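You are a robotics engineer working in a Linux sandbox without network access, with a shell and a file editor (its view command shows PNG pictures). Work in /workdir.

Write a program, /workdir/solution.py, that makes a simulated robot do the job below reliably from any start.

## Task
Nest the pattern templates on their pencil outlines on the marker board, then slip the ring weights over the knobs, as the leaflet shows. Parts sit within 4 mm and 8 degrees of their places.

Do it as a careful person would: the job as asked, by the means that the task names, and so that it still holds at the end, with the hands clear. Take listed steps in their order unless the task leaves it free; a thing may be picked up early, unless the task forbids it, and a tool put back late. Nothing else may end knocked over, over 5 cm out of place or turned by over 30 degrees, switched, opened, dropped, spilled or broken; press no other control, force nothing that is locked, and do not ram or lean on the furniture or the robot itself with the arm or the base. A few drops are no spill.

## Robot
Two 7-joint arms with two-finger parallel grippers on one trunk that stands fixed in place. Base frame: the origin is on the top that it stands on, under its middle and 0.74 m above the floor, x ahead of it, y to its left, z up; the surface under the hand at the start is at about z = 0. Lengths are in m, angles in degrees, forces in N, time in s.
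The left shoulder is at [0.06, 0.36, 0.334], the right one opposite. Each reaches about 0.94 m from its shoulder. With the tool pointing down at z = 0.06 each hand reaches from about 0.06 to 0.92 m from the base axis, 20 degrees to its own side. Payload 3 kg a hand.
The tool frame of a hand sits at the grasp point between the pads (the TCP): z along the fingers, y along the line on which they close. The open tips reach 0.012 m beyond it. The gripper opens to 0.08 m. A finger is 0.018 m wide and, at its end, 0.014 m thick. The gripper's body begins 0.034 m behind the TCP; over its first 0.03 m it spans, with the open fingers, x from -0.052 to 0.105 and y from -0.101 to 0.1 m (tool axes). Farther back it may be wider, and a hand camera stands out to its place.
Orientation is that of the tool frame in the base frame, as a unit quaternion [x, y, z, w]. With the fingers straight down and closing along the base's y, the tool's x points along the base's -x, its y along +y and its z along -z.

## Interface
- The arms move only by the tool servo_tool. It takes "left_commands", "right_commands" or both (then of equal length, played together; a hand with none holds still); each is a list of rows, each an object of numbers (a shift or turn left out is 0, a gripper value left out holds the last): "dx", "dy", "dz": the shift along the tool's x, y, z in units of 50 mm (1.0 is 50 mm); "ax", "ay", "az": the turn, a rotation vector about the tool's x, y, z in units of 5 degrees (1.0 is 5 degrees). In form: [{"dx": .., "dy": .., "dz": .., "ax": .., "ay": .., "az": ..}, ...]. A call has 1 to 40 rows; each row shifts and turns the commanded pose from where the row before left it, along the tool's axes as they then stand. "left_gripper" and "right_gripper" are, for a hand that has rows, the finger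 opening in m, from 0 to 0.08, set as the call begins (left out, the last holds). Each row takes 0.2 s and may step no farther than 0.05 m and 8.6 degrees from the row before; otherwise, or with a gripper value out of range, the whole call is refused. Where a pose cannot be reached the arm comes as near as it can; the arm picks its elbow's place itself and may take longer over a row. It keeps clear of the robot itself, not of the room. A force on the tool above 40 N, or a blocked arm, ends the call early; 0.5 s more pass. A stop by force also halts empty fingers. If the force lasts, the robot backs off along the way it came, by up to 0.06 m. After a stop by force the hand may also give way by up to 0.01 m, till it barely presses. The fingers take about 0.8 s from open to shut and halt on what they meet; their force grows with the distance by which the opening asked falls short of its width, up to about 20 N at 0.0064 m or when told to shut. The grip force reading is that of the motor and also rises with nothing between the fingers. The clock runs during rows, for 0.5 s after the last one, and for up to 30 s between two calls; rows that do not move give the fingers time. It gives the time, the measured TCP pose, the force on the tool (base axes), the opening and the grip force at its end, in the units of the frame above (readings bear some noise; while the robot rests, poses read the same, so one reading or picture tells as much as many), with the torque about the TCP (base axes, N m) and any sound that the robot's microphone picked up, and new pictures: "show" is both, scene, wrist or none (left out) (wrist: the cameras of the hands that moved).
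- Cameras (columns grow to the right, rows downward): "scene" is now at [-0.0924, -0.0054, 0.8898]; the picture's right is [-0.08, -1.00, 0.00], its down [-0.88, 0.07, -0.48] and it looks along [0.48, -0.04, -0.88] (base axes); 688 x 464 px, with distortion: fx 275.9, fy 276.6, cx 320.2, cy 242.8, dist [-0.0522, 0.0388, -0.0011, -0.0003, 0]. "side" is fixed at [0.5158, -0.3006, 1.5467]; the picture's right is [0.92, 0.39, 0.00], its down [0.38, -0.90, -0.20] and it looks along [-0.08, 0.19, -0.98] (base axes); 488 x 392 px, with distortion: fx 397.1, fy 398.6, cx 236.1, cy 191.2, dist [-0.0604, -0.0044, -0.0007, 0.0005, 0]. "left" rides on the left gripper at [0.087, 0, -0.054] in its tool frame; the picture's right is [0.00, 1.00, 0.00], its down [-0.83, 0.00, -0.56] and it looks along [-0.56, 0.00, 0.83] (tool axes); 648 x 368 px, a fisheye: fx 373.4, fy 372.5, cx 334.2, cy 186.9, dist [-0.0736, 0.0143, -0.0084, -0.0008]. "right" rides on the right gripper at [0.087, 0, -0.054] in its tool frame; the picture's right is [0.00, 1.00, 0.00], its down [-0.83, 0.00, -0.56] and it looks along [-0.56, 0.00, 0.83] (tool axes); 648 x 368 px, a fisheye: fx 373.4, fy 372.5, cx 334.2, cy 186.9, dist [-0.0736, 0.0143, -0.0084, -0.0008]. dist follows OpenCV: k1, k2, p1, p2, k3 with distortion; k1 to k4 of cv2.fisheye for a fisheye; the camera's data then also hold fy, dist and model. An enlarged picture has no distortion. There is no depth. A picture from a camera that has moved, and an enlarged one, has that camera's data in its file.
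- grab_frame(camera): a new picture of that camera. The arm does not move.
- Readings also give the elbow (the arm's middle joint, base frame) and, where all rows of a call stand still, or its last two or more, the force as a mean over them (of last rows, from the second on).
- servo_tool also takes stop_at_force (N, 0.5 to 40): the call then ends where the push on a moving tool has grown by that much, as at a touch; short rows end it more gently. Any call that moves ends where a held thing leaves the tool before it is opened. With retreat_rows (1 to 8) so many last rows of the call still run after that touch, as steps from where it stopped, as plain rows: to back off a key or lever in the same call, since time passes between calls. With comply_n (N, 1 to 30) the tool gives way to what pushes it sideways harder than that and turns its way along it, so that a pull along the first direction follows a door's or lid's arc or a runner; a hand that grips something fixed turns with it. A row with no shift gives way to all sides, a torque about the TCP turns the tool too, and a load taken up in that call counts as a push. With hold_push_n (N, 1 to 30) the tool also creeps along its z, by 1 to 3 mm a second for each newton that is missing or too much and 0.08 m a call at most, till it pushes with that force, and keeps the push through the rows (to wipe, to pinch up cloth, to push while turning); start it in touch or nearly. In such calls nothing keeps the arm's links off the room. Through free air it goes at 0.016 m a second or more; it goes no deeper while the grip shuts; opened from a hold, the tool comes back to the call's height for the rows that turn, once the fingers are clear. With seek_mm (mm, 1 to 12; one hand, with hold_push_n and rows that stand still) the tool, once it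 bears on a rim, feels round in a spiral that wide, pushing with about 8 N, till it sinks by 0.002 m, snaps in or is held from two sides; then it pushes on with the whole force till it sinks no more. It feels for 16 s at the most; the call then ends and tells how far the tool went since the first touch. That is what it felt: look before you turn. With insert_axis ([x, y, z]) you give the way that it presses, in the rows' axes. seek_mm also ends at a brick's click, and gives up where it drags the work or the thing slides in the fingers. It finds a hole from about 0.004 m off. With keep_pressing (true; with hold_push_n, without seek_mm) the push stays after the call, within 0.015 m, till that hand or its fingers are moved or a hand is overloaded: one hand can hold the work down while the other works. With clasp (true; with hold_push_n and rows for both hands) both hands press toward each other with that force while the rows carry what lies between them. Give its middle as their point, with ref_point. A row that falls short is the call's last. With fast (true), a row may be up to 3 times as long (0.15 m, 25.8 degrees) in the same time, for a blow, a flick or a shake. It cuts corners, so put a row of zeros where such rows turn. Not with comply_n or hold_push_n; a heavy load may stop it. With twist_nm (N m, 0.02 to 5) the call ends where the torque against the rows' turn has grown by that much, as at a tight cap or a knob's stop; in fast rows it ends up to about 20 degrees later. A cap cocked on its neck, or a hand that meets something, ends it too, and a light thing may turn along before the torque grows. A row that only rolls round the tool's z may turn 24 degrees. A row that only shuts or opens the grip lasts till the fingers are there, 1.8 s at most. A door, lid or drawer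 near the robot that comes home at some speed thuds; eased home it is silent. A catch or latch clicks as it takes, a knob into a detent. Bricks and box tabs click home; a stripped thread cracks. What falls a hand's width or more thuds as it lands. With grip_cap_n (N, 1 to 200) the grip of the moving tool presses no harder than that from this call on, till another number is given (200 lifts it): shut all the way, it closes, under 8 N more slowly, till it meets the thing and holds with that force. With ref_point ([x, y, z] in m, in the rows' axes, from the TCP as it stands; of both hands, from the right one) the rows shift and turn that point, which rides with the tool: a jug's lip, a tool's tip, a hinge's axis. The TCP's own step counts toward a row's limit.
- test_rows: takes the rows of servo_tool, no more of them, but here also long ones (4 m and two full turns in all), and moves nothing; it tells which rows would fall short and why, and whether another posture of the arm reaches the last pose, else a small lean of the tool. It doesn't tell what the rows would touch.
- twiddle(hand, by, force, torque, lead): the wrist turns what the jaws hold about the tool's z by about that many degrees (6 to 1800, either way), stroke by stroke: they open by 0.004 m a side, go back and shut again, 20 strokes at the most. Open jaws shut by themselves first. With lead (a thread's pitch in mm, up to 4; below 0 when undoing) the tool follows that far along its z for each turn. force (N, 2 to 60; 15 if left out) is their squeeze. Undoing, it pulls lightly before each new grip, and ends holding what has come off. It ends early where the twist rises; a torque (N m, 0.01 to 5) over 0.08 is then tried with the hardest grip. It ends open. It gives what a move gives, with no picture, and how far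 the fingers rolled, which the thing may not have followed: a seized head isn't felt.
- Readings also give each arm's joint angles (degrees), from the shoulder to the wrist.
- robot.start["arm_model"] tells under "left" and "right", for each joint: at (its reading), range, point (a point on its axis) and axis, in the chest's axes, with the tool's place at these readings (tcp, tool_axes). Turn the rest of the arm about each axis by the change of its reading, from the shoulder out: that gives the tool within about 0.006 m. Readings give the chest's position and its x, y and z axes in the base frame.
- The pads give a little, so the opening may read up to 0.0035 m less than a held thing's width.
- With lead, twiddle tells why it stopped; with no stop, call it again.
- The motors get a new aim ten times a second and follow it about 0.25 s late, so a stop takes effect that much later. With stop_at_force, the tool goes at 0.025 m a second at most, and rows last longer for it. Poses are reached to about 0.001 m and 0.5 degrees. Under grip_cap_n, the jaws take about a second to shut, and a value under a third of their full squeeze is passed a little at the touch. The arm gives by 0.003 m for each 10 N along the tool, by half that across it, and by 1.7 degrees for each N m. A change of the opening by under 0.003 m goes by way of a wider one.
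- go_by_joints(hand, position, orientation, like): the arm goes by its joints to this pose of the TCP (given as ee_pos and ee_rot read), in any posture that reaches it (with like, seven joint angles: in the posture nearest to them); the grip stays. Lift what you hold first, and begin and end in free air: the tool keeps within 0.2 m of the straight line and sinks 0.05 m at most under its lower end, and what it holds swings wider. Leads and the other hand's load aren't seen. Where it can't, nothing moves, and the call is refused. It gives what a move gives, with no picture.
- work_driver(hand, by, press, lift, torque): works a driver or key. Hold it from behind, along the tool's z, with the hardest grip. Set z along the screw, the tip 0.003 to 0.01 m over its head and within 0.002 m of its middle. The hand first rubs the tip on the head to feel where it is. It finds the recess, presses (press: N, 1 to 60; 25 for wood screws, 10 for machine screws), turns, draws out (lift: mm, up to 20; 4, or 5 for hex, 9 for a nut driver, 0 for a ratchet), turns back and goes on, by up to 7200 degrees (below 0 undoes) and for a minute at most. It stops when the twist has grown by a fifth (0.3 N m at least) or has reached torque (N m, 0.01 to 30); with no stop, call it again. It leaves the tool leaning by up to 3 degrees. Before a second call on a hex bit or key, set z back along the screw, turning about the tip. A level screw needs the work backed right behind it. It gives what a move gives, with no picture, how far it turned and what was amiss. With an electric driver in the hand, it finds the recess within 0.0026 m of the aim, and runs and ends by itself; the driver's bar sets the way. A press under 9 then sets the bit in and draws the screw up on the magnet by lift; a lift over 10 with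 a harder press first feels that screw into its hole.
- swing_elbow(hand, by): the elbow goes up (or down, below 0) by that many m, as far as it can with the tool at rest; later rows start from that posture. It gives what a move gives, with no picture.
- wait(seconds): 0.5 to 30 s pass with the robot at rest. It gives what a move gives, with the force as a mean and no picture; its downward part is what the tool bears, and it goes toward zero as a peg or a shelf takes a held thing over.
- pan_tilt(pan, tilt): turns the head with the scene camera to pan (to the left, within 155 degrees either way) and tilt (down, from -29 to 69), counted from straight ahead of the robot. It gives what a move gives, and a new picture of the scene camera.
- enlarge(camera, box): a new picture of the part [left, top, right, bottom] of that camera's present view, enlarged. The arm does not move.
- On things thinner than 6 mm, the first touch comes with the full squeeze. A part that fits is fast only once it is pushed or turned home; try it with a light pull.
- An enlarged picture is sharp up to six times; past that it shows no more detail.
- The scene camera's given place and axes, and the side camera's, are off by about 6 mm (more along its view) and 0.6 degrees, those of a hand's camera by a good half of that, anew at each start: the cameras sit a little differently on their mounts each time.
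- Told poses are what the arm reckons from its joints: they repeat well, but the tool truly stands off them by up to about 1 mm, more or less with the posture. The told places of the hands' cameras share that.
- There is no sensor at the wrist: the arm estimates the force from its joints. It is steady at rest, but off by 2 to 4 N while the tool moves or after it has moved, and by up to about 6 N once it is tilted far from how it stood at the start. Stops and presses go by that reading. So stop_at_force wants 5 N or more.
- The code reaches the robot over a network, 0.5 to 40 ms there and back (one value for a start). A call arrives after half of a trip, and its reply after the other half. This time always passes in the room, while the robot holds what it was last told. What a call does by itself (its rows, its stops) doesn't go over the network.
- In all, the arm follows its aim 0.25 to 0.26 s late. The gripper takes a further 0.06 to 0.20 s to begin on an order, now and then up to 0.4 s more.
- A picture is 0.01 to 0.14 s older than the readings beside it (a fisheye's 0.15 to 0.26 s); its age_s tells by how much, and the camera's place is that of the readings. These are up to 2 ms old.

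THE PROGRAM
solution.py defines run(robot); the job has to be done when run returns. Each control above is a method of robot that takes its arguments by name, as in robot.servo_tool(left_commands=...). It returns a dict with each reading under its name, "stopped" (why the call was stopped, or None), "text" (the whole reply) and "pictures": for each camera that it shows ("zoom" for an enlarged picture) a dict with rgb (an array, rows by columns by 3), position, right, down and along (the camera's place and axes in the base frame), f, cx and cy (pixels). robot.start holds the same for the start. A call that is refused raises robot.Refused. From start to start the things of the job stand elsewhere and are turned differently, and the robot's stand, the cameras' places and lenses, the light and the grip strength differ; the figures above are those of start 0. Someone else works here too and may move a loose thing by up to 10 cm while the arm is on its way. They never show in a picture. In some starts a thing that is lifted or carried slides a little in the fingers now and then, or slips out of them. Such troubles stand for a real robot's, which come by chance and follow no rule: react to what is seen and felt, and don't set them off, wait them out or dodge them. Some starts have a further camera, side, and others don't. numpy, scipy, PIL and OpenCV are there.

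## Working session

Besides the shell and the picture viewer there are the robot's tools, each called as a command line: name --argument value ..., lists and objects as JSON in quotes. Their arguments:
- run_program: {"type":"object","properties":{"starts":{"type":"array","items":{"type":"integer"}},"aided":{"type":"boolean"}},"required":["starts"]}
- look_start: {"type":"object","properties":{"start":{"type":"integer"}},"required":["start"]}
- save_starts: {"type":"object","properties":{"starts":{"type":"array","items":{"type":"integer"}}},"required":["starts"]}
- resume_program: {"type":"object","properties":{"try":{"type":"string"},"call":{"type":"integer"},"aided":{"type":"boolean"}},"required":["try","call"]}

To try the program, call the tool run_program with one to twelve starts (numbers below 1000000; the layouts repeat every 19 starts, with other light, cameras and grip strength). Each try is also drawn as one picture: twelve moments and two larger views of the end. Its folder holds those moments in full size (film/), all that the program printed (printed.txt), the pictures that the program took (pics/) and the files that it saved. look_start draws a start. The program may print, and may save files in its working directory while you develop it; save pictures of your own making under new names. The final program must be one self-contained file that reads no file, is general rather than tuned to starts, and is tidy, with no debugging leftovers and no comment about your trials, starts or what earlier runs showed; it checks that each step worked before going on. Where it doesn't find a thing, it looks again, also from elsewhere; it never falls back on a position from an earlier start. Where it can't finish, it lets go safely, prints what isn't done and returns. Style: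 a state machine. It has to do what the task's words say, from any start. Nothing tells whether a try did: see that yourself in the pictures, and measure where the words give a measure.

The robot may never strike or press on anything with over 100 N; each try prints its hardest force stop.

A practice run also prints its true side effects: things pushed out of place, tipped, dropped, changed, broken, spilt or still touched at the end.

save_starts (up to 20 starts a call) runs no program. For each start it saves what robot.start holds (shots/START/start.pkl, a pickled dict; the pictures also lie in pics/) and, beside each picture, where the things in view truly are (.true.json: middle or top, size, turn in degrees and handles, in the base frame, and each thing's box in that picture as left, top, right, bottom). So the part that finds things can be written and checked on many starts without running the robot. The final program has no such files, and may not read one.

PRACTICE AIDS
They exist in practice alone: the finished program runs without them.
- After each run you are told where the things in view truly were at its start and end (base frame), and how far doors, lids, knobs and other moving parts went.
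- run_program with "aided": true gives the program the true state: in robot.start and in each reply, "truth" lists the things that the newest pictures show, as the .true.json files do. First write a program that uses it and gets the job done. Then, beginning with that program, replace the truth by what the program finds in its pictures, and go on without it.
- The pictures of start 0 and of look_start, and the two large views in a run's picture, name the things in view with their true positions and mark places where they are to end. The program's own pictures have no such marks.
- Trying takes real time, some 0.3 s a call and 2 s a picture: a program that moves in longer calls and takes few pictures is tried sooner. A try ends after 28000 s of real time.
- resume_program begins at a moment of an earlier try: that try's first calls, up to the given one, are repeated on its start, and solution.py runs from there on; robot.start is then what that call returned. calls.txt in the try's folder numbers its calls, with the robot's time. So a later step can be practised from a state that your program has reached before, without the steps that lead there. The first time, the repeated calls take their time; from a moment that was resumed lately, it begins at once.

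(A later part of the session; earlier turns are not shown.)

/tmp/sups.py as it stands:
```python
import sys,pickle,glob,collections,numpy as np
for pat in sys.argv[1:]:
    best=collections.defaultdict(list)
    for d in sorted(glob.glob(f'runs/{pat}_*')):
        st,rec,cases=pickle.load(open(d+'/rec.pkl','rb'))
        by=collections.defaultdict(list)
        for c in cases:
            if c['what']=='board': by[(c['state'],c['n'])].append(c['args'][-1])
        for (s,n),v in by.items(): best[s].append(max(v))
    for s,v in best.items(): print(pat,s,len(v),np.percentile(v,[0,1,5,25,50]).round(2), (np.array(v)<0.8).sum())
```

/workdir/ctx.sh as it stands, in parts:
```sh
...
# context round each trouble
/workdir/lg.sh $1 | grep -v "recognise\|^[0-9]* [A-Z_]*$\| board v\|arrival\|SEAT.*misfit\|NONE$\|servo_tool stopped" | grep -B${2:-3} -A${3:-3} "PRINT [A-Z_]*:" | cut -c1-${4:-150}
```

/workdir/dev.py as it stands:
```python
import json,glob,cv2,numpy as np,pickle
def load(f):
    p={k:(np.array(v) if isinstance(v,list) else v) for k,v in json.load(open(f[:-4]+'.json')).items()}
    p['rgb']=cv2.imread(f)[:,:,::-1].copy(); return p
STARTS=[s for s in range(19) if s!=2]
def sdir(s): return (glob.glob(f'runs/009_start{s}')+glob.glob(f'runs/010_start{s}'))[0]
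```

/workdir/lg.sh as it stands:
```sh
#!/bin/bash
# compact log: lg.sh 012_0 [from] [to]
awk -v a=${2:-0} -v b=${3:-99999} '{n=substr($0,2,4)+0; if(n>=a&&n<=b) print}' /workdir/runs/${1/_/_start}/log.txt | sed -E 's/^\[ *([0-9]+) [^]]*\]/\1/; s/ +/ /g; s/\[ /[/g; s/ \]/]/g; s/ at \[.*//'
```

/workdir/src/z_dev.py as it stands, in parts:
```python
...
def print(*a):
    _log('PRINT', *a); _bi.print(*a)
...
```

run_program --starts '[30030,30019,30047,30048,30049,30050,30051,30052,30053,30054,30055,30056]'

```text
start 30030: the program ran to its end; ended at 979 s after 636 calls; force stops 0; side effects: none; picture: runs/035_start30030/film.png
truly, at the start (base frame, m): marker board middle [0.342, -0.09, 0.007], turned -90.0 degrees; pocket flap template middle [0.266, 0.319, 0.021], turned -89.0 degrees; pocket flap template middle [0.268, 0.165, 0.021], turned 91.0 degrees; diamond gusset template middle [0.387, -0.352, 0.021], turned 78.0 degrees; vent gusset template middle [0.283, -0.287, 0.021], turned -60.0 degrees; vent gusset template middle [0.208, -0.637, 0.015], turned 121.0 degrees; pocket flap template middle [0.352, 0.321, 0.021], turned 91.0 degrees; pocket flap template middle [0.355, 0.167, 0.021], turned -89.0 degrees; cuff template middle [0.174, -0.47, 0.015], turned 109.0 degrees; zip guard template middle [0.316, -0.512, 0.021], turned -142.0 degrees; placket template middle [0.457, -0.368, 0.021], turned -90.0 degrees; sleeve tab template middle [0.457, -0.522, 0.021], turned -90.0 degrees; ring weight middle [0.568, 0.237, 0.007], turned -76.0 degrees; ring weight middle [0.541, 0.374, 0.007], turned -57.0 degrees; ring weight middle [0.456, 0.151, 0.013], turned -145.0 degrees; ring weight middle [0.601, 0.14, 0.007],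 turned -19.0 degrees
truly, at the end (base frame, m): marker board middle [0.342, -0.09, 0.007], turned -90.0 degrees; pocket flap template middle [0.321, -0.158, 0.024], turned -90.0 degrees; pocket flap template middle [0.259, -0.021, 0.024], turned 90.0 degrees; diamond gusset template middle [0.291, -0.09, 0.024], turned 90.0 degrees; vent gusset template middle [0.291, 0.033, 0.024], turned 90.0 degrees; vent gusset template middle [0.29, -0.212, 0.024], turned -89.0 degrees; pocket flap template middle [0.321, -0.021, 0.024], turned -90.0 degrees; pocket flap template middle [0.259, -0.158, 0.024], turned 90.0 degrees; cuff template middle [0.383, -0.044, 0.024], turned -90.0 degrees; zip guard template middle [0.381, -0.18, 0.024], turned -90.0 degrees; placket template middle [0.434, -0.038, 0.024], turned -91.0 degrees; sleeve tab template middle [0.433, -0.167, 0.024], turned -90.0 degrees; ring weight middle [0.259, -0.021, 0.02], turned -117.0 degrees; ring weight middle [0.259, -0.157, 0.02], turned -75.0 degrees; ring weight middle [0.32, -0.022, 0.02], turned -165.0 degrees; ring weight middle [0.383, -0.044, 0.02], turned -71.0 degrees
SET_DOWN: the vent gusset has shifted in the fingers
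SET_DOWN: the vent gusset has shifted in the fingers
RELEASE: the diamond gusset does not sit in its place
SET_DOWN: the sleeve tab does not go into its place
CARRY: the left arm did not finish its move (stopped (left hand): the held thing left the tool; the commanded pose is now the measured one)
All parts are in place.

start 30019: the program ran to its end; ended at 804 s after 517 calls; force stops 0; side effects: none; picture: runs/035_start30019/film.png
truly, at the start (base frame, m): marker board middle [0.311, 0.11, 0.007], turned 176.0 degrees; pocket flap template middle [0.306, 0.505, 0.021], turned -174.0 degrees; pocket flap template middle [0.275, 0.368, 0.021], turned 90.0 degrees; diamond gusset template middle [0.528, -0.2, 0.015], turned 93.0 degrees; vent gusset template middle [0.094, -0.103, 0.015], turned -168.0 degrees; vent gusset template middle [0.506, -0.416, 0.015], turned 124.0 degrees; pocket flap template middle [0.623, 0.452, 0.015], turned 87.0 degrees; pocket flap template middle [0.409, 0.325, 0.021], turned 3.0 degrees; cuff template middle [0.368, -0.172, 0.021], turned -90.0 degrees; zip guard template middle [0.284, -0.333, 0.021], turned -106.0 degrees; placket template middle [0.457, -0.168, 0.021], turned -90.0 degrees; sleeve tab template middle [0.137, -0.234, 0.015], turned 101.0 degrees; ring weight middle [0.462, 0.478, 0.013], turned -99.0 degrees; ring weight middle [0.551, 0.653, 0.007], turned 116.0 degrees; ring weight middle [0.385, 0.662, 0.007], turned 114.0 degrees; ring weight middle [0.536, 0.374, 0.007], turned -52.0 degrees
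truly, at the end (base frame, m): marker board middle [0.311, 0.11, 0.007], turned 176.0 degrees; pocket flap template middle [0.381, 0.126, 0.024], turned 175.0 degrees; pocket flap template middle [0.245, 0.137, 0.024], turned 175.0 degrees; diamond gusset template middle [0.315, 0.162, 0.024], turned 176.0 degrees; vent gusset template middle [0.194, 0.172, 0.024], turned 177.0 degrees; vent gusset template middle [0.437, 0.153, 0.024], turned -4.0 degrees; pocket flap template middle [0.25, 0.198, 0.024], turned -4.0 degrees; pocket flap template middle [0.386, 0.187, 0.024], turned -5.0 degrees; cuff template middle [0.355, 0.067, 0.024], turned 176.0 degrees; zip guard template middle [0.218, 0.077, 0.024], turned 176.0 degrees; placket template middle [0.355, 0.015, 0.024], turned 176.0 degrees; sleeve tab template middle [0.227, 0.025, 0.024], turned 176.0 degrees; ring weight middle [0.387, 0.188, 0.02], turned -154.0 degrees; ring weight middle [0.246, 0.137, 0.02], turned 81.0 degrees; ring weight middle [0.355, 0.068, 0.02], turned 50.0 degrees; ring weight middle [0.381, 0.126, 0.02], turned -127.0 degrees
RELEASE: the pocket flap does not sit in its place
All parts are in place.

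start 30047: the program ran to its end; ended at 707 s after 473 calls; force stops 0; side effects: none; picture: runs/035_start30047/film.png
truly, at the start (base frame, m): marker board middle [0.361, -0.087, 0.007], turned -89.0 degrees; pocket flap template middle [0.275, 0.322, 0.021], turned -90.0 degrees; pocket flap template middle [0.336, 0.146, 0.021], turned 34.0 degrees; diamond gusset template middle [0.175, -0.197, 0.015], turned 177.0 degrees; vent gusset template middle [0.372, -0.651, 0.015], turned -11.0 degrees; vent gusset template middle [0.211, -0.591, 0.015], turned -134.0 degrees; pocket flap template middle [0.362, 0.322, 0.021], turned 90.0 degrees; pocket flap template middle [0.179, 0.002, 0.015], turned 89.0 degrees; cuff template middle [0.368, -0.372, 0.021], turned -90.0 degrees; zip guard template middle [0.558, -0.413, 0.015], turned 85.0 degrees; placket template middle [0.457, -0.368, 0.021], turned -90.0 degrees; sleeve tab template middle [0.571, -0.559, 0.015], turned 79.0 degrees; ring weight middle [0.165, 0.219, 0.007], turned -34.0 degrees; ring weight middle [0.605, 0.413, 0.007], turned -13.0 degrees; ring weight middle [0.513, 0.442, 0.007], turned 92.0 degrees; ring weight middle [0.462, 0.182, 0.013], turned 60.0 degrees
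truly, at the end (base frame, m): marker board middle [0.361, -0.087, 0.007], turned -89.0 degrees; pocket flap template middle [0.342, -0.155, 0.024], turned -88.0 degrees; pocket flap template middle [0.277, -0.021, 0.024], turned 91.0 degrees; diamond gusset template middle [0.31, -0.087, 0.024], turned 92.0 degrees; vent gusset template middle [0.305, 0.035, 0.024], turned 92.0 degrees; vent gusset template middle [0.312, -0.21, 0.024], turned -88.0 degrees; pocket flap template middle [0.338, -0.018, 0.024], turned -89.0 degrees; pocket flap template middle [0.281, -0.157, 0.024], turned 92.0 degrees; cuff template middle [0.399, -0.039, 0.024], turned -89.0 degrees; zip guard template middle [0.403, -0.177, 0.024], turned -89.0 degrees; placket template middle [0.452, -0.033, 0.024], turned -89.0 degrees; sleeve tab template middle [0.455, -0.161, 0.024], turned -89.0 degrees; ring weight middle [0.398, -0.038, 0.02], turned -4.0 degrees; ring weight middle [0.281, -0.157, 0.02], turned -92.0 degrees; ring weight middle [0.342, -0.155, 0.02], turned 93.0 degrees; ring weight middle [0.277, -0.021, 0.02], turned 11.0 degrees
APPROACH: the ring weight is not where it was
All parts are in place.

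start 30048: the program ran to its end; ended at 804 s after 517 calls; force stops 0; side effects: none; picture: runs/035_start30048/film.png
truly, at the start (base frame, m): marker board middle [0.296, 0.154, 0.007], turned -90.0 degrees; pocket flap template middle [0.043, 0.52, 0.015], turned 56.0 degrees; pocket flap template middle [0.225, 0.418, 0.021], turned 90.0 degrees; diamond gusset template middle [0.271, -0.294, 0.021], turned 173.0 degrees; vent gusset template middle [0.245, -0.06, 0.021], turned -119.0 degrees; vent gusset template middle [0.391, -0.246, 0.021], turned -74.0 degrees; pocket flap template middle [0.574, 0.555, 0.015], turned -48.0 degrees; pocket flap template middle [0.312, 0.418, 0.021], turned -90.0 degrees; cuff template middle [0.318, -0.122, 0.021], turned -90.0 degrees; zip guard template middle [0.548, -0.205, 0.015], turned 92.0 degrees; placket template middle [0.407, -0.118, 0.021], turned -90.0 degrees; sleeve tab template middle [0.407, -0.365, 0.015], turned 179.0 degrees; ring weight middle [0.423, 0.467, 0.013], turned -157.0 degrees; ring weight middle [0.254, 0.533, 0.013], turned 52.0 degrees; ring weight middle [0.35, 0.706, 0.007], turned -102.0 degrees; ring weight middle [0.403, 0.381, 0.013], turned -90.0 degrees
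truly, at the end (base frame, m): marker board middle [0.296, 0.154, 0.007], turned -90.0 degrees; pocket flap template middle [0.275, 0.086, 0.024], turned -90.0 degrees; pocket flap template middle [0.214, 0.221, 0.024], turned 91.0 degrees; diamond gusset template middle [0.244, 0.153, 0.024], turned -178.0 degrees; vent gusset template middle [0.244, 0.276, 0.024], turned 92.0 degrees; vent gusset template middle [0.245, 0.031, 0.024], turned -89.0 degrees; pocket flap template middle [0.214, 0.084, 0.024], turned 91.0 degrees; pocket flap template middle [0.275, 0.223, 0.024], turned -90.0 degrees; cuff template middle [0.337, 0.2, 0.024], turned -90.0 degrees; zip guard template middle [0.337, 0.063, 0.024], turned -91.0 degrees; placket template middle [0.389, 0.205, 0.024], turned -90.0 degrees; sleeve tab template middle [0.389, 0.077, 0.024], turned -90.0 degrees; ring weight middle [0.214, 0.084, 0.02], turned 164.0 degrees; ring weight middle [0.215, 0.221, 0.02], turned -26.0 degrees; ring weight middle [0.275, 0.086, 0.02], turned 165.0 degrees; ring weight middle [0.275, 0.223, 0.02], turned 50.0 degrees
APPROACH: the pocket flap is not where it was
CARRY: the left arm did not finish its move (stopped (left hand): the held thing left the tool; the commanded pose is now the measured one)
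All parts are in place.

start 30049: the program ran to its end; ended at 839 s after 538 calls; force stops 0; side effects: none; picture: runs/035_start30049/film.png
truly, at the start (base frame, m): marker board middle [0.342, -0.09, 0.007], turned -90.0 degrees; pocket flap template middle [0.266, 0.319, 0.021], turned -89.0 degrees; pocket flap template middle [0.268, 0.165, 0.021], turned 91.0 degrees; diamond gusset template middle [0.387, -0.352, 0.021], turned 78.0 degrees; vent gusset template middle [0.283, -0.287, 0.021], turned -60.0 degrees; vent gusset template middle [0.208, -0.637, 0.015], turned 121.0 degrees; pocket flap template middle [0.352, 0.321, 0.021], turned 91.0 degrees; pocket flap template middle [0.355, 0.167, 0.021], turned -89.0 degrees; cuff template middle [0.174, -0.47, 0.015], turned 109.0 degrees; zip guard template middle [0.316, -0.512, 0.021], turned -142.0 degrees; placket template middle [0.457, -0.368, 0.021], turned -90.0 degrees; sleeve tab template middle [0.457, -0.522, 0.021], turned -90.0 degrees; ring weight middle [0.568, 0.237, 0.007], turned -76.0 degrees; ring weight middle [0.541, 0.374, 0.007], turned -57.0 degrees; ring weight middle [0.456, 0.151, 0.013], turned -145.0 degrees; ring weight middle [0.601, 0.14, 0.007], turned -19.0 degrees
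truly, at the end (base frame, m): marker board middle [0.342, -0.09, 0.007], turned -90.0 degrees; pocket flap template middle [0.32, -0.158, 0.024], turned -90.0 degrees; pocket flap template middle [0.259, -0.021, 0.024], turned 89.0 degrees; diamond gusset template middle [0.29, -0.089, 0.024], turned 90.0 degrees; vent gusset template middle [0.29, 0.032, 0.024], turned 89.0 degrees; vent gusset template middle [0.289, -0.212, 0.024], turned -90.0 degrees; pocket flap template middle [0.321, -0.021, 0.024], turned -90.0 degrees; pocket flap template middle [0.259, -0.158, 0.024], turned 90.0 degrees; cuff template middle [0.382, -0.044, 0.024], turned -90.0 degrees; zip guard template middle [0.382, -0.18, 0.024], turned -89.0 degrees; placket template middle [0.435, -0.038, 0.024], turned -90.0 degrees; sleeve tab template middle [0.435, -0.167, 0.024], turned -91.0 degrees; ring weight middle [0.26, -0.022, 0.02], turned -117.0 degrees; ring weight middle [0.321, -0.021, 0.02], turned -67.0 degrees; ring weight middle [0.259, -0.158, 0.02], turned 175.0 degrees; ring weight middle [0.382, -0.044, 0.02], turned -139.0 degrees
RELEASE: the placket does not sit in its place
CARRY: the right arm did not finish its move (stopped (right hand): the held thing left the tool; the commanded pose is now the measured one)
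All parts are in place.

start 30050: the program ran to its end; ended at 749 s after 483 calls; force stops 0; side effects: none; picture: runs/035_start30050/film.png
truly, at the start (base frame, m): marker board middle [0.25, 0.155, 0.007], turned -7.0 degrees; pocket flap template middle [0.225, 0.572, 0.021], turned -90.0 degrees; pocket flap template middle [0.276, 0.406, 0.021], turned -3.0 degrees; diamond gusset template middle [0.23, -0.07, 0.021], turned -70.0 degrees; vent gusset template middle [0.497, -0.092, 0.015], turned 51.0 degrees; vent gusset template middle [0.428, -0.391, 0.015], turned -103.0 degrees; pocket flap template middle [0.327, 0.709, 0.015], turned 176.0 degrees; pocket flap template middle [0.095, 0.528, 0.015], turned 66.0 degrees; cuff template middle [0.318, -0.122, 0.021], turned -90.0 degrees; zip guard template middle [0.05, -0.115, 0.015], turned -83.0 degrees; placket template middle [0.407, -0.118, 0.021], turned -90.0 degrees; sleeve tab template middle [0.493, -0.207, 0.015], turned 110.0 degrees; ring weight middle [0.573, 0.487, 0.007], turned -167.0 degrees; ring weight middle [0.495, 0.447, 0.007], turned 100.0 degrees; ring weight middle [0.389, 0.578, 0.013], turned 180.0 degrees; ring weight middle [0.297, 0.508, 0.013], turned 94.0 degrees
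truly, at the end (base frame, m): marker board middle [0.25, 0.155, 0.007], turned -7.0 degrees; pocket flap template middle [0.173, 0.081, 0.024], turned 173.0 degrees; pocket flap template middle [0.308, 0.065, 0.024], turned 173.0 degrees; diamond gusset template middle [0.244, 0.103, 0.024], turned -97.0 degrees; vent gusset template middle [0.365, 0.088, 0.024], turned -6.0 degrees; vent gusset template middle [0.123, 0.117, 0.024], turned 174.0 degrees; pocket flap template middle [0.315, 0.125, 0.024], turned -6.0 degrees; pocket flap template middle [0.18, 0.14, 0.024], turned -7.0 degrees; cuff template middle [0.209, 0.199, 0.024], turned -7.0 degrees; zip guard template middle [0.344, 0.184, 0.024], turned -6.0 degrees; placket template middle [0.21, 0.252, 0.024], turned -7.0 degrees; sleeve tab template middle [0.337, 0.237, 0.024], turned -6.0 degrees; ring weight middle [0.209, 0.199, 0.02], turned 47.0 degrees; ring weight middle [0.308, 0.065, 0.02], turned 24.0 degrees; ring weight middle [0.173, 0.08, 0.02], turned 113.0 degrees; ring weight middle [0.18, 0.14, 0.02], turned -3.0 degrees
CARRY: the left arm did not finish its move (stopped (left hand): the held thing left the tool; the commanded pose is now the measured one)
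All parts are in place.

start 30051: the program ran to its end; ended at 835 s after 540 calls; force stops 0; side effects: none; picture: runs/035_start30051/film.png
truly, at the start (base frame, m): marker board middle [0.382, -0.096, 0.007], turned -90.0 degrees; pocket flap template middle [0.275, 0.322, 0.021], turned -90.0 degrees; pocket flap template middle [0.275, 0.168, 0.021], turned 90.0 degrees; diamond gusset template middle [0.28, -0.32, 0.021], turned -70.0 degrees; vent gusset template middle [0.144, -0.218, 0.015], turned 128.0 degrees; vent gusset template middle [0.466, -0.542, 0.021], turned -101.0 degrees; pocket flap template middle [0.405, 0.323, 0.021], turned 174.0 degrees; pocket flap template middle [0.351, 0.161, 0.021], turned 89.0 degrees; cuff template middle [0.368, -0.372, 0.021], turned -90.0 degrees; zip guard template middle [0.179, -0.561, 0.015], turned 125.0 degrees; placket template middle [0.457, -0.368, 0.021], turned -90.0 degrees; sleeve tab template middle [0.171, -0.418, 0.015], turned -84.0 degrees; ring weight middle [0.624, 0.205, 0.007], turned 165.0 degrees; ring weight middle [0.281, 0.465, 0.007], turned 97.0 degrees; ring weight middle [0.551, 0.208, 0.007], turned -89.0 degrees; ring weight middle [0.582, 0.274, 0.007], turned -26.0 degrees
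truly, at the end (base frame, m): marker board middle [0.382, -0.096, 0.007], turned -90.0 degrees; pocket flap template middle [0.361, -0.165, 0.024], turned -89.0 degrees; pocket flap template middle [0.36, -0.028, 0.024], turned -89.0 degrees; diamond gusset template middle [0.33, -0.096, 0.024], turned 1.0 degrees; vent gusset template middle [0.331, -0.219, 0.024], turned -90.0 degrees; vent gusset template middle [0.328, 0.024, 0.024], turned 91.0 degrees; pocket flap template middle [0.3, -0.166, 0.024], turned 90.0 degrees; pocket flap template middle [0.299, -0.029, 0.024], turned 90.0 degrees; cuff template middle [0.422, -0.05, 0.024], turned -90.0 degrees; zip guard template middle [0.423, -0.187, 0.024], turned -90.0 degrees; placket template middle [0.473, -0.044, 0.024], turned -89.0 degrees; sleeve tab template middle [0.475, -0.173, 0.024], turned -89.0 degrees; ring weight middle [0.36, -0.165, 0.02], turned 56.0 degrees; ring weight middle [0.421, -0.051, 0.02], turned 157.0 degrees; ring weight middle [0.299, -0.166, 0.02], turned -89.0 degrees; ring weight middle [0.298, -0.029, 0.02], turned -76.0 degrees
CARRY: the left arm did not finish its move (stopped (left hand): the held thing left the tool; the commanded pose is now the measured one)
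APPROACH: the vent gusset is not where it was
All parts are in place.

start 30052: the program ran to its end; ended at 667 s after 431 calls; force stops 0; side effects: none; picture: runs/035_start30052/film.png
truly, at the start (base frame, m): marker board middle [0.353, -0.095, 0.007], turned -87.0 degrees; pocket flap template middle [0.262, 0.33, 0.021], turned -91.0 degrees; pocket flap template middle [0.259, 0.176, 0.021], turned 89.0 degrees; diamond gusset template middle [0.284, -0.497, 0.021], turned 170.0 degrees; vent gusset template middle [0.123, -0.466, 0.015], turned -155.0 degrees; vent gusset template middle [0.341, -0.661, 0.015], turned 96.0 degrees; pocket flap template middle [0.349, 0.328, 0.021], turned 89.0 degrees; pocket flap template middle [0.346, 0.174, 0.021], turned -91.0 degrees; cuff template middle [0.368, -0.372, 0.021], turned -90.0 degrees; zip guard template middle [0.368, -0.533, 0.021], turned -90.0 degrees; placket template middle [0.457, -0.368, 0.021], turned -90.0 degrees; sleeve tab template middle [0.573, -0.566, 0.015], turned -52.0 degrees; ring weight middle [0.596, 0.426, 0.007], turned -6.0 degrees; ring weight middle [0.654, 0.217, 0.007], turned 171.0 degrees; ring weight middle [0.317, 0.478, 0.007], turned 16.0 degrees; ring weight middle [0.428, 0.308, 0.013], turned -89.0 degrees
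truly, at the end (base frame, m): marker board middle [0.353, -0.095, 0.007], turned -87.0 degrees; pocket flap template middle [0.336, -0.165, 0.024], turned -87.0 degrees; pocket flap template middle [0.266, -0.03, 0.024], turned 92.0 degrees; diamond gusset template middle [0.301, -0.098, 0.024], turned -88.0 degrees; vent gusset template middle [0.308, -0.22, 0.024], turned -88.0 degrees; vent gusset template middle [0.296, 0.025, 0.024], turned 92.0 degrees; pocket flap template middle [0.329, -0.028, 0.024], turned -88.0 degrees; pocket flap template middle [0.275, -0.168, 0.024], turned 92.0 degrees; cuff template middle [0.391, -0.047, 0.024], turned -87.0 degrees; zip guard template middle [0.398, -0.184, 0.024], turned -87.0 degrees; placket template middle [0.443, -0.04, 0.024], turned -87.0 degrees; sleeve tab template middle [0.449, -0.168, 0.024], turned -87.0 degrees; ring weight middle [0.274, -0.168, 0.02], turned -103.0 degrees; ring weight middle [0.328, -0.027, 0.02], turned 13.0 degrees; ring weight middle [0.336, -0.165, 0.02], turned 99.0 degrees; ring weight middle [0.266, -0.03, 0.02], turned -127.0 degrees
All parts are in place.

start 30053: the program ran to its end; ended at 720 s after 460 calls; force stops 0; side effects: none; picture: runs/035_start30053/film.png
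truly, at the start (base frame, m): marker board middle [0.365, -0.093, 0.007], turned -89.0 degrees; pocket flap template middle [0.275, 0.322, 0.021], turned -90.0 degrees; pocket flap template middle [0.275, 0.168, 0.021], turned 90.0 degrees; diamond gusset template middle [0.408, -0.542, 0.021], turned -175.0 degrees; vent gusset template middle [0.139, -0.453, 0.015], turned 91.0 degrees; vent gusset template middle [0.166, -0.3, 0.015], turned 23.0 degrees; pocket flap template middle [0.362, 0.322, 0.021], turned 90.0 degrees; pocket flap template middle [0.156, 0.221, 0.015], turned 88.0 degrees; cuff template middle [0.368, -0.372, 0.021], turned -90.0 degrees; zip guard template middle [0.613, -0.404, 0.015], turned 30.0 degrees; placket template middle [0.457, -0.368, 0.021], turned -90.0 degrees; sleeve tab template middle [0.315, -0.642, 0.015], turned 171.0 degrees; ring weight middle [0.597, 0.204, 0.007], turned 127.0 degrees; ring weight middle [0.441, 0.189, 0.013], turned -1.0 degrees; ring weight middle [0.371, 0.472, 0.007], turned 81.0 degrees; ring weight middle [0.149, 0.055, 0.007], turned 157.0 degrees
truly, at the end (base frame, m): marker board middle [0.365, -0.093, 0.007], turned -89.0 degrees; pocket flap template middle [0.342, -0.025, 0.024], turned -89.0 degrees; pocket flap template middle [0.282, -0.026, 0.024], turned 91.0 degrees; diamond gusset template middle [0.313, -0.094, 0.024], turned -89.0 degrees; vent gusset template middle [0.312, 0.028, 0.024], turned 92.0 degrees; vent gusset template middle [0.316, -0.216, 0.024], turned -89.0 degrees; pocket flap template middle [0.284, -0.163, 0.024], turned 91.0 degrees; pocket flap template middle [0.345, -0.162, 0.024], turned -89.0 degrees; cuff template middle [0.405, -0.047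, 0.024], turned -89.0 degrees; zip guard template middle [0.407, -0.183, 0.024], turned -89.0 degrees; placket template middle [0.457, -0.04, 0.024], turned -89.0 degrees; sleeve tab template middle [0.459, -0.169, 0.024], turned -89.0 degrees; ring weight middle [0.284, -0.164, 0.02], turned 58.0 degrees; ring weight middle [0.282, -0.025, 0.02], turned -31.0 degrees; ring weight middle [0.406, -0.047, 0.02], turned 112.0 degrees; ring weight middle [0.342, -0.024, 0.02], turned 117.0 degrees
All parts are in place.

start 30054: the program ran to its end; ended at 750 s after 490 calls; force stops 0; side effects: none; picture: runs/035_start30054/film.png
truly, at the start (base frame, m): marker board middle [0.37, -0.087, 0.007], turned -89.0 degrees; pocket flap template middle [0.274, 0.352, 0.021], turned -98.0 degrees; pocket flap template middle [0.254, 0.199, 0.021], turned 82.0 degrees; diamond gusset template middle [0.203, -0.569, 0.015], turned -123.0 degrees; vent gusset template middle [0.269, -0.372, 0.021], turned -123.0 degrees; vent gusset template middle [0.174, -0.452, 0.015], turned -140.0 degrees; pocket flap template middle [0.36, 0.34, 0.021], turned 82.0 degrees; pocket flap template middle [0.34, 0.188, 0.021], turned -98.0 degrees; cuff template middle [0.146, -0.161, 0.015], turned 90.0 degrees; zip guard template middle [0.389, -0.53, 0.021], turned 96.0 degrees; placket template middle [0.403, -0.323, 0.021], turned 8.0 degrees; sleeve tab template middle [0.5, -0.645, 0.015], turned -16.0 degrees; ring weight middle [0.439, 0.322, 0.013], turned 93.0 degrees; ring weight middle [0.653, 0.266, 0.007], turned 92.0 degrees; ring weight middle [0.444, 0.154, 0.013], turned 49.0 degrees; ring weight middle [0.552, 0.18, 0.007], turned -92.0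 degrees
truly, at the end (base frame, m): marker board middle [0.37, -0.087, 0.007], turned -89.0 degrees; pocket flap template middle [0.35, -0.155, 0.024], turned -89.0 degrees; pocket flap template middle [0.348, -0.018, 0.024], turned -89.0 degrees; diamond gusset template middle [0.318, -0.087, 0.024], turned -89.0 degrees; vent gusset template middle [0.317, 0.035, 0.024], turned 92.0 degrees; vent gusset template middle [0.319, -0.21, 0.024], turned -89.0 degrees; pocket flap template middle [0.288, -0.156, 0.024], turned 91.0 degrees; pocket flap template middle [0.286, -0.019, 0.024], turned 91.0 degrees; cuff template middle [0.41, -0.04, 0.024], turned -89.0 degrees; zip guard template middle [0.411, -0.177, 0.024], turned -89.0 degrees; placket template middle [0.461, -0.035, 0.024], turned -90.0 degrees; sleeve tab template middle [0.463, -0.163, 0.024], turned -89.0 degrees; ring weight middle [0.286, -0.019, 0.02], turned 53.0 degrees; ring weight middle [0.287, -0.155, 0.02], turned 33.0 degrees; ring weight middle [0.41, -0.04, 0.02], turned 29.0 degrees; ring weight middle [0.348, -0.018, 0.02], turned -171.0 degrees
GRASP: the vent gusset is not in the fingers
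All parts are in place.

start 30055: the program ran to its end; ended at 747 s after 496 calls; force stops 0; side effects: none; picture: runs/035_start30055/film.png
truly, at the start (base frame, m): marker board middle [0.283, -0.004, 0.007], turned 176.0 degrees; pocket flap template middle [0.275, 0.422, 0.021], turned -90.0 degrees; pocket flap template middle [0.275, 0.268, 0.021], turned 90.0 degrees; diamond gusset template middle [0.156, -0.246, 0.015], turned 143.0 degrees; vent gusset template middle [0.297, -0.19, 0.021], turned 83.0 degrees; vent gusset template middle [0.625, -0.434, 0.015], turned -58.0 degrees; pocket flap template middle [0.362, 0.422, 0.021], turned 90.0 degrees; pocket flap template middle [0.362, 0.268, 0.021], turned -90.0 degrees; cuff template middle [0.368, -0.272, 0.021], turned -90.0 degrees; zip guard template middle [0.276, -0.535, 0.015], turned -30.0 degrees; placket template middle [0.457, -0.268, 0.021], turned -90.0 degrees; sleeve tab template middle [0.423, -0.515, 0.015], turned 179.0 degrees; ring weight middle [0.571, 0.289, 0.007], turned 2.0 degrees; ring weight middle [0.585, 0.541, 0.007], turned -169.0 degrees; ring weight middle [0.649, 0.44, 0.007], turned -171.0 degrees; ring weight middle [0.435, 0.321, 0.013], turned -108.0 degrees
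truly, at the end (base frame, m): marker board middle [0.283, -0.004, 0.007], turned 176.0 degrees; pocket flap template middle [0.216, 0.022, 0.024], turned 176.0 degrees; pocket flap template middle [0.352, 0.013, 0.024], turned 176.0 degrees; diamond gusset template middle [0.286, 0.048, 0.024], turned 176.0 degrees; vent gusset template middle [0.165, 0.057, 0.024], turned 176.0 degrees; vent gusset template middle [0.408, 0.039, 0.024], turned -5.0 degrees; pocket flap template middle [0.221, 0.083, 0.024], turned -4.0 degrees; pocket flap template middle [0.357, 0.073, 0.024], turned -4.0 degrees; cuff template middle [0.326, -0.047, 0.024], turned 176.0 degrees; zip guard template middle [0.189, -0.037, 0.024], turned 176.0 degrees; placket template middle [0.326, -0.1, 0.024], turned 176.0 degrees; sleeve tab template middle [0.199, -0.09, 0.024], turned 176.0 degrees; ring weight middle [0.358, 0.073, 0.02], turned -33.0 degrees; ring weight middle [0.326, -0.047, 0.02], turned 137.0 degrees; ring weight middle [0.353, 0.013, 0.02], turned 124.0 degrees; ring weight middle [0.221, 0.083, 0.02], turned -152.0 degrees
SET_DOWN: the vent gusset has shifted in the fingers
CARRY: the left arm did not finish its move (stopped (left hand): the held thing left the tool; the commanded pose is now the measured one)
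All parts are in place.

start 30056: the program ran to its end; ended at 778 s after 495 calls; force stops 0; side effects: none; picture: runs/035_start30056/film.png
truly, at the start (base frame, m): marker board middle [0.305, -0.09, 0.007], turned -90.0 degrees; pocket flap template middle [0.225, 0.322, 0.021], turned -90.0 degrees; pocket flap template middle [0.225, 0.168, 0.021], turned 90.0 degrees; diamond gusset template middle [0.383, -0.329, 0.021], turned 92.0 degrees; vent gusset template middle [0.104, -0.241, 0.015], turned -143.0 degrees; vent gusset template middle [0.276, -0.348, 0.021], turned -87.0 degrees; pocket flap template middle [0.312, 0.322, 0.021], turned 90.0 degrees; pocket flap template middle [0.389, 0.464, 0.015], turned 177.0 degrees; cuff template middle [0.4, -0.64, 0.015], turned -4.0 degrees; zip guard template middle [0.318, -0.533, 0.021], turned -90.0 degrees; placket template middle [0.358, -0.415, 0.021], turned -174.0 degrees; sleeve tab template middle [0.531, -0.495, 0.015], turned -121.0 degrees; ring weight middle [0.618, 0.187, 0.007], turned -40.0 degrees; ring weight middle [0.592, 0.27, 0.007], turned 106.0 degrees; ring weight middle [0.519, 0.47, 0.007], turned -21.0 degrees; ring weight middle [0.411, 0.212, 0.013], turned -58.0 degrees
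truly, at the end (base frame, m): marker board middle [0.305, -0.09, 0.007], turned -90.0 degrees; pocket flap template middle [0.284, -0.022, 0.024], turned -90.0 degrees; pocket flap template middle [0.222, -0.021, 0.024], turned 89.0 degrees; diamond gusset template middle [0.254, -0.09, 0.024], turned 0.0 degrees; vent gusset template middle [0.253, -0.212, 0.024], turned -90.0 degrees; vent gusset template middle [0.253, 0.032, 0.024], turned 90.0 degrees; pocket flap template middle [0.223, -0.159, 0.024], turned 90.0 degrees; pocket flap template middle [0.284, -0.159, 0.024], turned -90.0 degrees; cuff template middle [0.345, -0.044, 0.024], turned -90.0 degrees; zip guard template middle [0.346, -0.182, 0.024], turned -90.0 degrees; placket template middle [0.397, -0.039, 0.024], turned -90.0 degrees; sleeve tab template middle [0.397, -0.167, 0.024], turned -90.0 degrees; ring weight middle [0.345, -0.044, 0.02], turned 160.0 degrees; ring weight middle [0.223, -0.158, 0.02], turned 46.0 degrees; ring weight middle [0.284, -0.022, 0.02], turned -111.0 degrees; ring weight middle [0.222, -0.021, 0.02], turned -108.0 degrees
GRASP: the pocket flap is not in the fingers
All parts are in place.
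```

```bash
cd /workdir; grep -h "CAL " runs/035_start30030/log.txt runs/035_start30019/log.txt | cut -c28-200; python3 /tmp/sups.py 035; for p in 030 031 034 035; do echo $p settleFalse $(cat runs/${p}_*/log.txt | grep -c "SETTLE False") $(cat runs/${p}_*/log.txt | grep -B0 "SEAT.*misfit" | sed 's/.*misfit //' | python3 -c "import sys,numpy as np;v=np.array([float(x) for x in sys.stdin]);print(len(v),np.percentile(v,[50,90,99,100]).round(2))"); done; for s in 30030 30019 30049 30055; do echo == $s; ./lg.sh 035_$s | grep -v "^[0-9]* go \|board v\|arrival" | grep -B7 "PRINT \(SET_DOWN\|RELEASE\)" | cut -c1-130; done
```

```text
  CAL [342.22 -89.66   0.  ] [ -0.   -0.  -90.2] err 0.06 mount [2.3  1.61 6.01] [ 0.27 -0.05  0.2 ] [0.05 0.06]
  CAL [341.81 -90.58   0.  ] [ -0.    -0.   -90.61] err 0.14 mount [ 1.95  0.16 -7.  ] [-0.09 -0.3   0.33] [-0.21 -0.29]
  CAL [310.5 110.9   0. ] [ -0.    -0.   175.32] err 0.11 mount [ 4.28  2.92 -0.  ] [-0.4  -0.12  0.17] [-0.14 -0.1 ]
  CAL [311.34 110.59   0.  ] [ -0.    -0.   175.69] err 0.05 mount [ 0.42 -2.18 -7.45] [-0.24 -0.19  0.1 ] [0.05 0.1 ]
035 SURVEY 38 [0.58 0.69 0.88 0.92 0.98] 1
035 CALIBRATE 120 [0.79 0.85 0.89 0.95 0.96] 1
035 SET_DOWN 340 [0.73 0.78 0.84 0.9  0.94] 5
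035 RELEASE 195 [0.69 0.78 0.82 0.9  0.94] 5
035 INSPECT 41 [0.9  0.9  0.91 0.93 0.94] 0
030 settleFalse 1
031 settleFalse 1
034 settleFalse 4
035 settleFalse 5
== 30030
166 PLAN vent gusset right cost 4.08 lean 22 from [150.42 -621.54 0.] to [289.91 -216.36] slot [-50. 1. -23. 163. 12. 37. 7.]
166 APPROACH
170 measure v170 vent gusset [0.92, 0.05] face 1.00 c 0.92 d [-0.3 0.08 -0.] [-0. -0. 0.11]
170 GRASP
173 CARRY
175 SET_DOWN
177 load v177 sup 0.00 d [-0. 0. 0.] [-0. 0. -0.]
177 PRINT SET_DOWN: the vent gusset has shifted in the fingers
--
195 PLAN vent gusset right cost 1.69 lean 22 from [550.92 -544.66 0.] to [288.63 -217.32] slot [-31. 29. 7. 118. 13. 51. 28.]
195 APPROACH
199 measure v199 vent gusset [0.91, 0.05] face 1.00 c 0.91 d [0.11 -0.19 -0.] [-0. 0. 0.1]
199 GRASP
202 CARRY
205 SET_DOWN
207 load v207 sup 0.69 d [-0.08 -0.24 -0.01] [-0.01 0.01 -5.41]
207 PRINT SET_DOWN: the vent gusset has shifted in the fingers
--
250 load v250 sup 0.76 d [0.32 -0.65 0.05] [-0. -0.01 -1.5]
250 LOAD vs goal [1.61 -1.41 51.59] [0. -0. -1.31] misfit 2.68 w 13.2 F 1.3
254 load v254 sup 0.74 d [0.05 0.01 0.] [-0. -0. 0.21]
254 LOAD vs goal [-0.64 -0.1 0.25] [0.01 0.05 0.16] misfit 0.71 w 13.2 F 0.9
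256 SETTLE True 4 [0.51 0.4 0.05] [-0.01 0.04 0.] h 0.1
256 RELEASE
260 SEAT diamond gusset [0.99, 0.45] face 1.00 False
260 PRINT RELEASE: the diamond gusset does not sit in its place
--
438 load v438 sup 0.85 d [0.07 0.34 0.02] [-0. 0.02 -0.62]
438 SEEK v438 sup 0.84 d [0.01 0.6 -0.29] [0.24 -0.17 -0.77]
438 LOAD vs goal [0.19 1.07 64.95] [0.06 -0.09 -0.52] misfit 1.79 w 13.0 F -0.8
441 load v441 sup 0.91 d [-0.12 -0.34 -0.01] [0.03 -0. 0.06]
441 LOAD vs goal [0.96 -1.06 9.95] [0.04 -0.59 0.02] misfit 1.42 w 13.0 F 2.0
442 servo_tool stopped in row 6 (right hand): the force on the tool changed by as much as was asked; the commanded pose now lies o
442 SETTLE False 0 [-0.33 0.47 3.86] [0.43 0.49 0.09] h 3.4
443 PRINT SET_DOWN: the sleeve tab does not go into its place
== 30019
216 load v216 sup 0.75 d [-0.25 -0.14 -0.02] [-0.01 0.01 -0.66]
216 LOAD vs goal [-1.73 -1.7 63.72] [-0.28 0.01 -0.05] misfit 2.55 w 13.0 F -1.0
220 load v220 sup 0.91 d [0.02 -0.08 -0.] [-0.01 -0. 0.22]
220 LOAD vs goal [-0.54 -0.3 0.78] [0.15 0.02 0.1] misfit 0.73 w 13.0 F 2.5
223 SETTLE True 5 [0.12 -0.28 0.79] [0.14 0.08 0.4] h 0.7
223 RELEASE
227 SEAT pocket flap [1.0, 0.82] face 1.00 False
227 PRINT RELEASE: the pocket flap does not sit in its place
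== 30049
334 load v334 sup 1.00 d [-0.01 0.07 -0.17] [-0.07 -0. -0.]
334 LOAD vs goal [1.26 -1.41 64.31] [-0.05 0.16 0.25] misfit 2.06 w 13.2 F 1.0
338 load v338 sup 1.00 d [0.01 -0.17 -0.12] [-0.01 -0.01 -0.05]
338 LOAD vs goal [-0.13 -0.3 1.02] [0.03 0.09 -0.17] misfit 0.56 w 13.2 F -0.1
338 SETTLE True 2 [-0.16 -0.1 1.14] [0.12 0.16 -0.25] h 0.5
338 RELEASE
342 SEAT placket [0.85, 0.41] face 1.00 False
342 PRINT RELEASE: the placket does not sit in its place
== 30055
132 PLAN vent gusset right cost 0.51 lean 0 from [627.95 -437.21 0.] to [412.63 38.61] slot [-8. 29. -0. 122. -0. 30. 30.]
132 APPROACH
138 measure v138 vent gusset [0.94, 0.08] face 1.00 c 0.94 d [-0.08 -1.21 -0.] [-0. 0. -0.13]
138 GRASP
141 CARRY
144 SET_DOWN
146 load v146 sup 0.11 d [-0.25 -0.07 -0.02] [0. 0. -0.66]
146 PRINT SET_DOWN: the vent gusset has shifted in the fingersTraceback (most recent call last):
  File "<string>", line 1, in <module>
    import sys,numpy as np;v=np.array([float(x) for x in sys.stdin]);print(len(v),np.percentile(v,[50,90,99,100]).round(2))
                                       ~~~~~^^^
ValueError: could not convert string to float: '--\n'
Traceback (most recent call last):
  File "<string>", line 1, in <module>
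    import sys,numpy as np;v=np.array([float(x) for x in sys.stdin]);print(len(v),np.percentile(v,[50,90,99,100]).round(2))
                                       ~~~~~^^^
ValueError: could not convert string to float: '--\n'
Traceback (most recent call last):
  File "<string>", line 1, in <module>
    import sys,numpy as np;v=np.array([float(x) for x in sys.stdin]);print(len(v),np.percentile(v,[50,90,99,100]).round(2))
                                       ~~~~~^^^
ValueError: could not convert string to float: '--\n'
Traceback (most recent call last):
  File "<string>", line 1, in <module>
    import sys,numpy as np;v=np.array([float(x) for x in sys.stdin]);print(len(v),np.percentile(v,[50,90,99,100]).round(2))
                                       ~~~~~^^^
ValueError: could not convert string to float: '--\n'
```

```bash
cd /workdir && for p in 030 031 034 035; do echo $p $(cat runs/${p}_*/log.txt | grep "SEAT.*misfit" | sed 's/.*misfit //' | python3 -c "import sys,numpy as np;v=np.array([float(x) for x in sys.stdin]);print(len(v),np.percentile(v,[50,90,99,100]).round(2))") $(grep -c "SETTLE False" runs/${p}_*/log.txt | grep -v ":0"); done;  ./lg.sh 035_30030 | awk '$1>=418 && $1<=475' | grep -v "recognise\|SEAT" | cut -c1-150; python3 vc.py 035_30030 254 260 434 441
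```

```text
030 660 [0.56 1.05 1.71 2.06] runs/030_start20017/log.txt:1
031 541 [0.52 1.03 1.63 1.99] runs/031_start30023/log.txt:1
034 640 [0.58 1.06 1.69 1.97] runs/034_start30030/log.txt:3 runs/034_start30044/log.txt:1
035 649 [0.58 1.25 2.12 2.38] runs/035_start30030/log.txt:3 runs/035_start30049/log.txt:1 runs/035_start30053/log.txt:1
419 measure v419 sleeve tab [0.98, 0.69] face 0.99 c 0.98 d [-0.54 -0.39 0.] [-0. -0. -0.14]
419 GRASP
422 arrival [0.9 0.28 0.4] [-0. 0. 0.]
422 CARRY
424 go right [432.66 -170.87 93.1] [12. 10. 13. 147. 12. 32. 34.] dq 0.6
424 SET_DOWN
426 load v426 sup 0.61 d [0.16 0.53 0.02] [-0.02 0.01 -0.46]
426 SEEK v426 sup 0.85 d [-0.44 -0.96 1.45] [-4.1 1.53 0.47]
426 board v426 sup 0.95 d [-1.99 1.38 -0.13] [-0.12 -0.02 -0.36]
426 LOAD vs goal [0.9 -2.09 66.04] [-3.76 1.34 1.17] misfit 3.38 w 13.2 F 2.2
428 servo_tool stopped in row 6 (right hand): the force on the tool changed by as much as was asked; the commanded pose now lies on the row's line, as
428 SETTLE False 0 [0.09 1.13 4.17] [0.46 0.32 -0.09] h 3.9
429 arrival [-0.14 1.02 -0.01] [0.55 0.48 0.06]
431 load v431 sup 0.85 d [-0.04 -0.02 0.01] [0.01 0.01 -0.74]
431 SEEK v431 sup 0.84 d [-0.08 0.02 -0.03] [0.37 -0.08 -0.82]
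431 board v431 sup 0.95 d [0.06 0.16 -0.13] [-0.12 -0.04 -0.04]
431 LOAD vs goal [-0.98 1.17 65.88] [0.14 -0.13 -0.83] misfit 2.53 w 13.2 F 0.0
432 arrival [-0.67 0.84 0.33] [0.61 0.26 0.43]
434 load v434 sup 0.89 d [-0.08 -0.19 0.01] [0.03 0. -0.04]
434 board v434 sup 0.93 d [-0.23 0.2 -0.34] [-0.19 -0.08 0.03]
434 LOAD vs goal [-0.12 0.23 10.06] [-0.34 -0.51 -0.39] misfit 0.71 w 13.2 F 0.5
435 servo_tool stopped in row 6 (right hand): the force on the tool changed by as much as was asked; the commanded pose now lies on the row's line, as
435 SETTLE False 0 [-0.47 -0.13 4.46] [0.04 0.53 0.22] h 3.9
436 arrival [-1. -0.51 0.35] [0.35 0.05 0.14]
438 load v438 sup 0.85 d [0.07 0.34 0.02] [-0. 0.02 -0.62]
438 SEEK v438 sup 0.84 d [0.01 0.6 -0.29] [0.24 -0.17 -0.77]
438 board v438 sup 0.95 d [-0.01 -0.18 -0.15] [-0.13 -0.03 -0.03]
438 LOAD vs goal [0.19 1.07 64.95] [0.06 -0.09 -0.52] misfit 1.79 w 13.0 F -0.8
439 arrival [0.39 -0.84 0.42] [0.63 -0.17 0.07]
441 load v441 sup 0.91 d [-0.12 -0.34 -0.01] [0.03 -0. 0.06]
441 board v441 sup 0.93 d [-0.22 -0.05 -0.27] [-0.17 -0.08 0.01]
441 LOAD vs goal [0.96 -1.06 9.95] [0.04 -0.59 0.02] misfit 1.42 w 13.0 F 2.0
442 servo_tool stopped in row 6 (right hand): the force on the tool changed by as much as was asked; the commanded pose now lies on the row's line, as
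442 SETTLE False 0 [-0.33 0.47 3.86] [0.43 0.49 0.09] h 3.4
443 arrival [-0.71 0.99 0.01] [0.3 0.42 0.05]
443 PRINT SET_DOWN: the sleeve tab does not go into its place
443 RECOVER
445 CARRY
446 go right [515.73 -457.12 92.18] [-17. 16. 4. 138. -0. 35. 6.] dq 0.1
447 go right [564.45 -494.35 91.98] [-17. 22. 2. 127. 0. 40. 4.] dq 1.2
447 SET_ASIDE
448 servo_tool stopped in row 19 (right hand): the force on the tool changed by as much as was asked; the commanded pose now lies on the row's line, a
448 RELEASE
450 CHOOSE
450 INSPECT
451 go right [563.3 -493.78 143.17] [-16. 16. 1. 127. -0. 46. 4.] dq 1.4
452 go right [361.25 -72.2 228.88] [44. 3. -0. 128. 0. 79. 0.] dq 7.0
455 board v455 sup 0.95 d [1.11 -1.35 0.39] [0.01 -0.15 0.2]
455 CHOOSE
455 PLAN sleeve tab right cost 0.49 lean 12 from [565.12 -494.12 0.] to [433.13 -170.36] slot [-11. 25. -2. 126. -12. 39. -33.]
455 APPROACH
457 go right [520.87 -336.89 170.82] [6. 15. 0. 122. -9. 72. -12.] dq 0.5
458 go right [565.12 -494.12 73.45] [-11. 25. -2. 126. -12. 39. -33.] dq 0.5
460 measure v460 sleeve tab [0.99, 0.71] face 1.00 c 0.99 d [-0.56 1.27 0.] [0. 0. -0.93]
460 GRASP
463 CARRY
465 go right [534.32 -472.5 102.34] [-4. 17. -8. 134. -11. 38. -38.] dq 0.6
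466 go right [432.95 -170.46 93.4] [29. 11. -2. 145. -0. 36. -2.] dq 2.7
466 SET_DOWN
468 load v468 sup 0.79 d [0.25 -0.54 -0.06] [-0.02 0.01 -0.15]
468 board v468 sup 0.92 d [-0.88 0.76 -0.29] [-0.14 -0.04 -0.07]
468 LOAD vs goal [0.97 -1.18 64.4] [-0.03 0.14 0.19] misfit 1.57 w 13.2 F 0.8
472 load v472 sup 0.80 d [0.12 -0.28 -0.02] [-0.01 0.01 0.23]
472 board v472 sup 0.97 d [-0.65 0.03 -0.41] [-0.12 0.12 -0.11]
472 LOAD vs goal [0.39 -0.02 1.69] [-0.03 -0.02 0.51] misfit 0.78 w 13.2 F 2.1
473 arrival [-0.35 0.04 -1.11] [-0.13 -0.2 0.06]
475 arrival [0.91 -0.22 -0.73] [-0.03 -0.1 -0.2]
254 part 0.74 39 39 [290.42 -90.43   9.06  -0.04   0.13  89.62]
254 board 0.88 130 134 [342.33 -90.29   0.06   0.05  -0.08 -90.53]
260 board 0.69 215 257 [342.23 -90.64   0.24   0.17  -0.11 -90.59]
260 part 0.99 89 89 [289.04 -88.99   8.88  -0.16   0.12  91.26]
434 part 0.89 68 75 [ 434.63 -169.36   18.32   -0.53   -0.59  -91.13]
434 board 0.93 217 221 [343.37 -89.32  -0.34  -0.19  -0.08 -90.74]
441 part 0.91 70 75 [ 433.13 -170.4    18.32   -0.13   -0.67  -90.74]
441 board 0.93 219 221 [343.2  -89.28  -0.27  -0.17  -0.08 -90.76]
```

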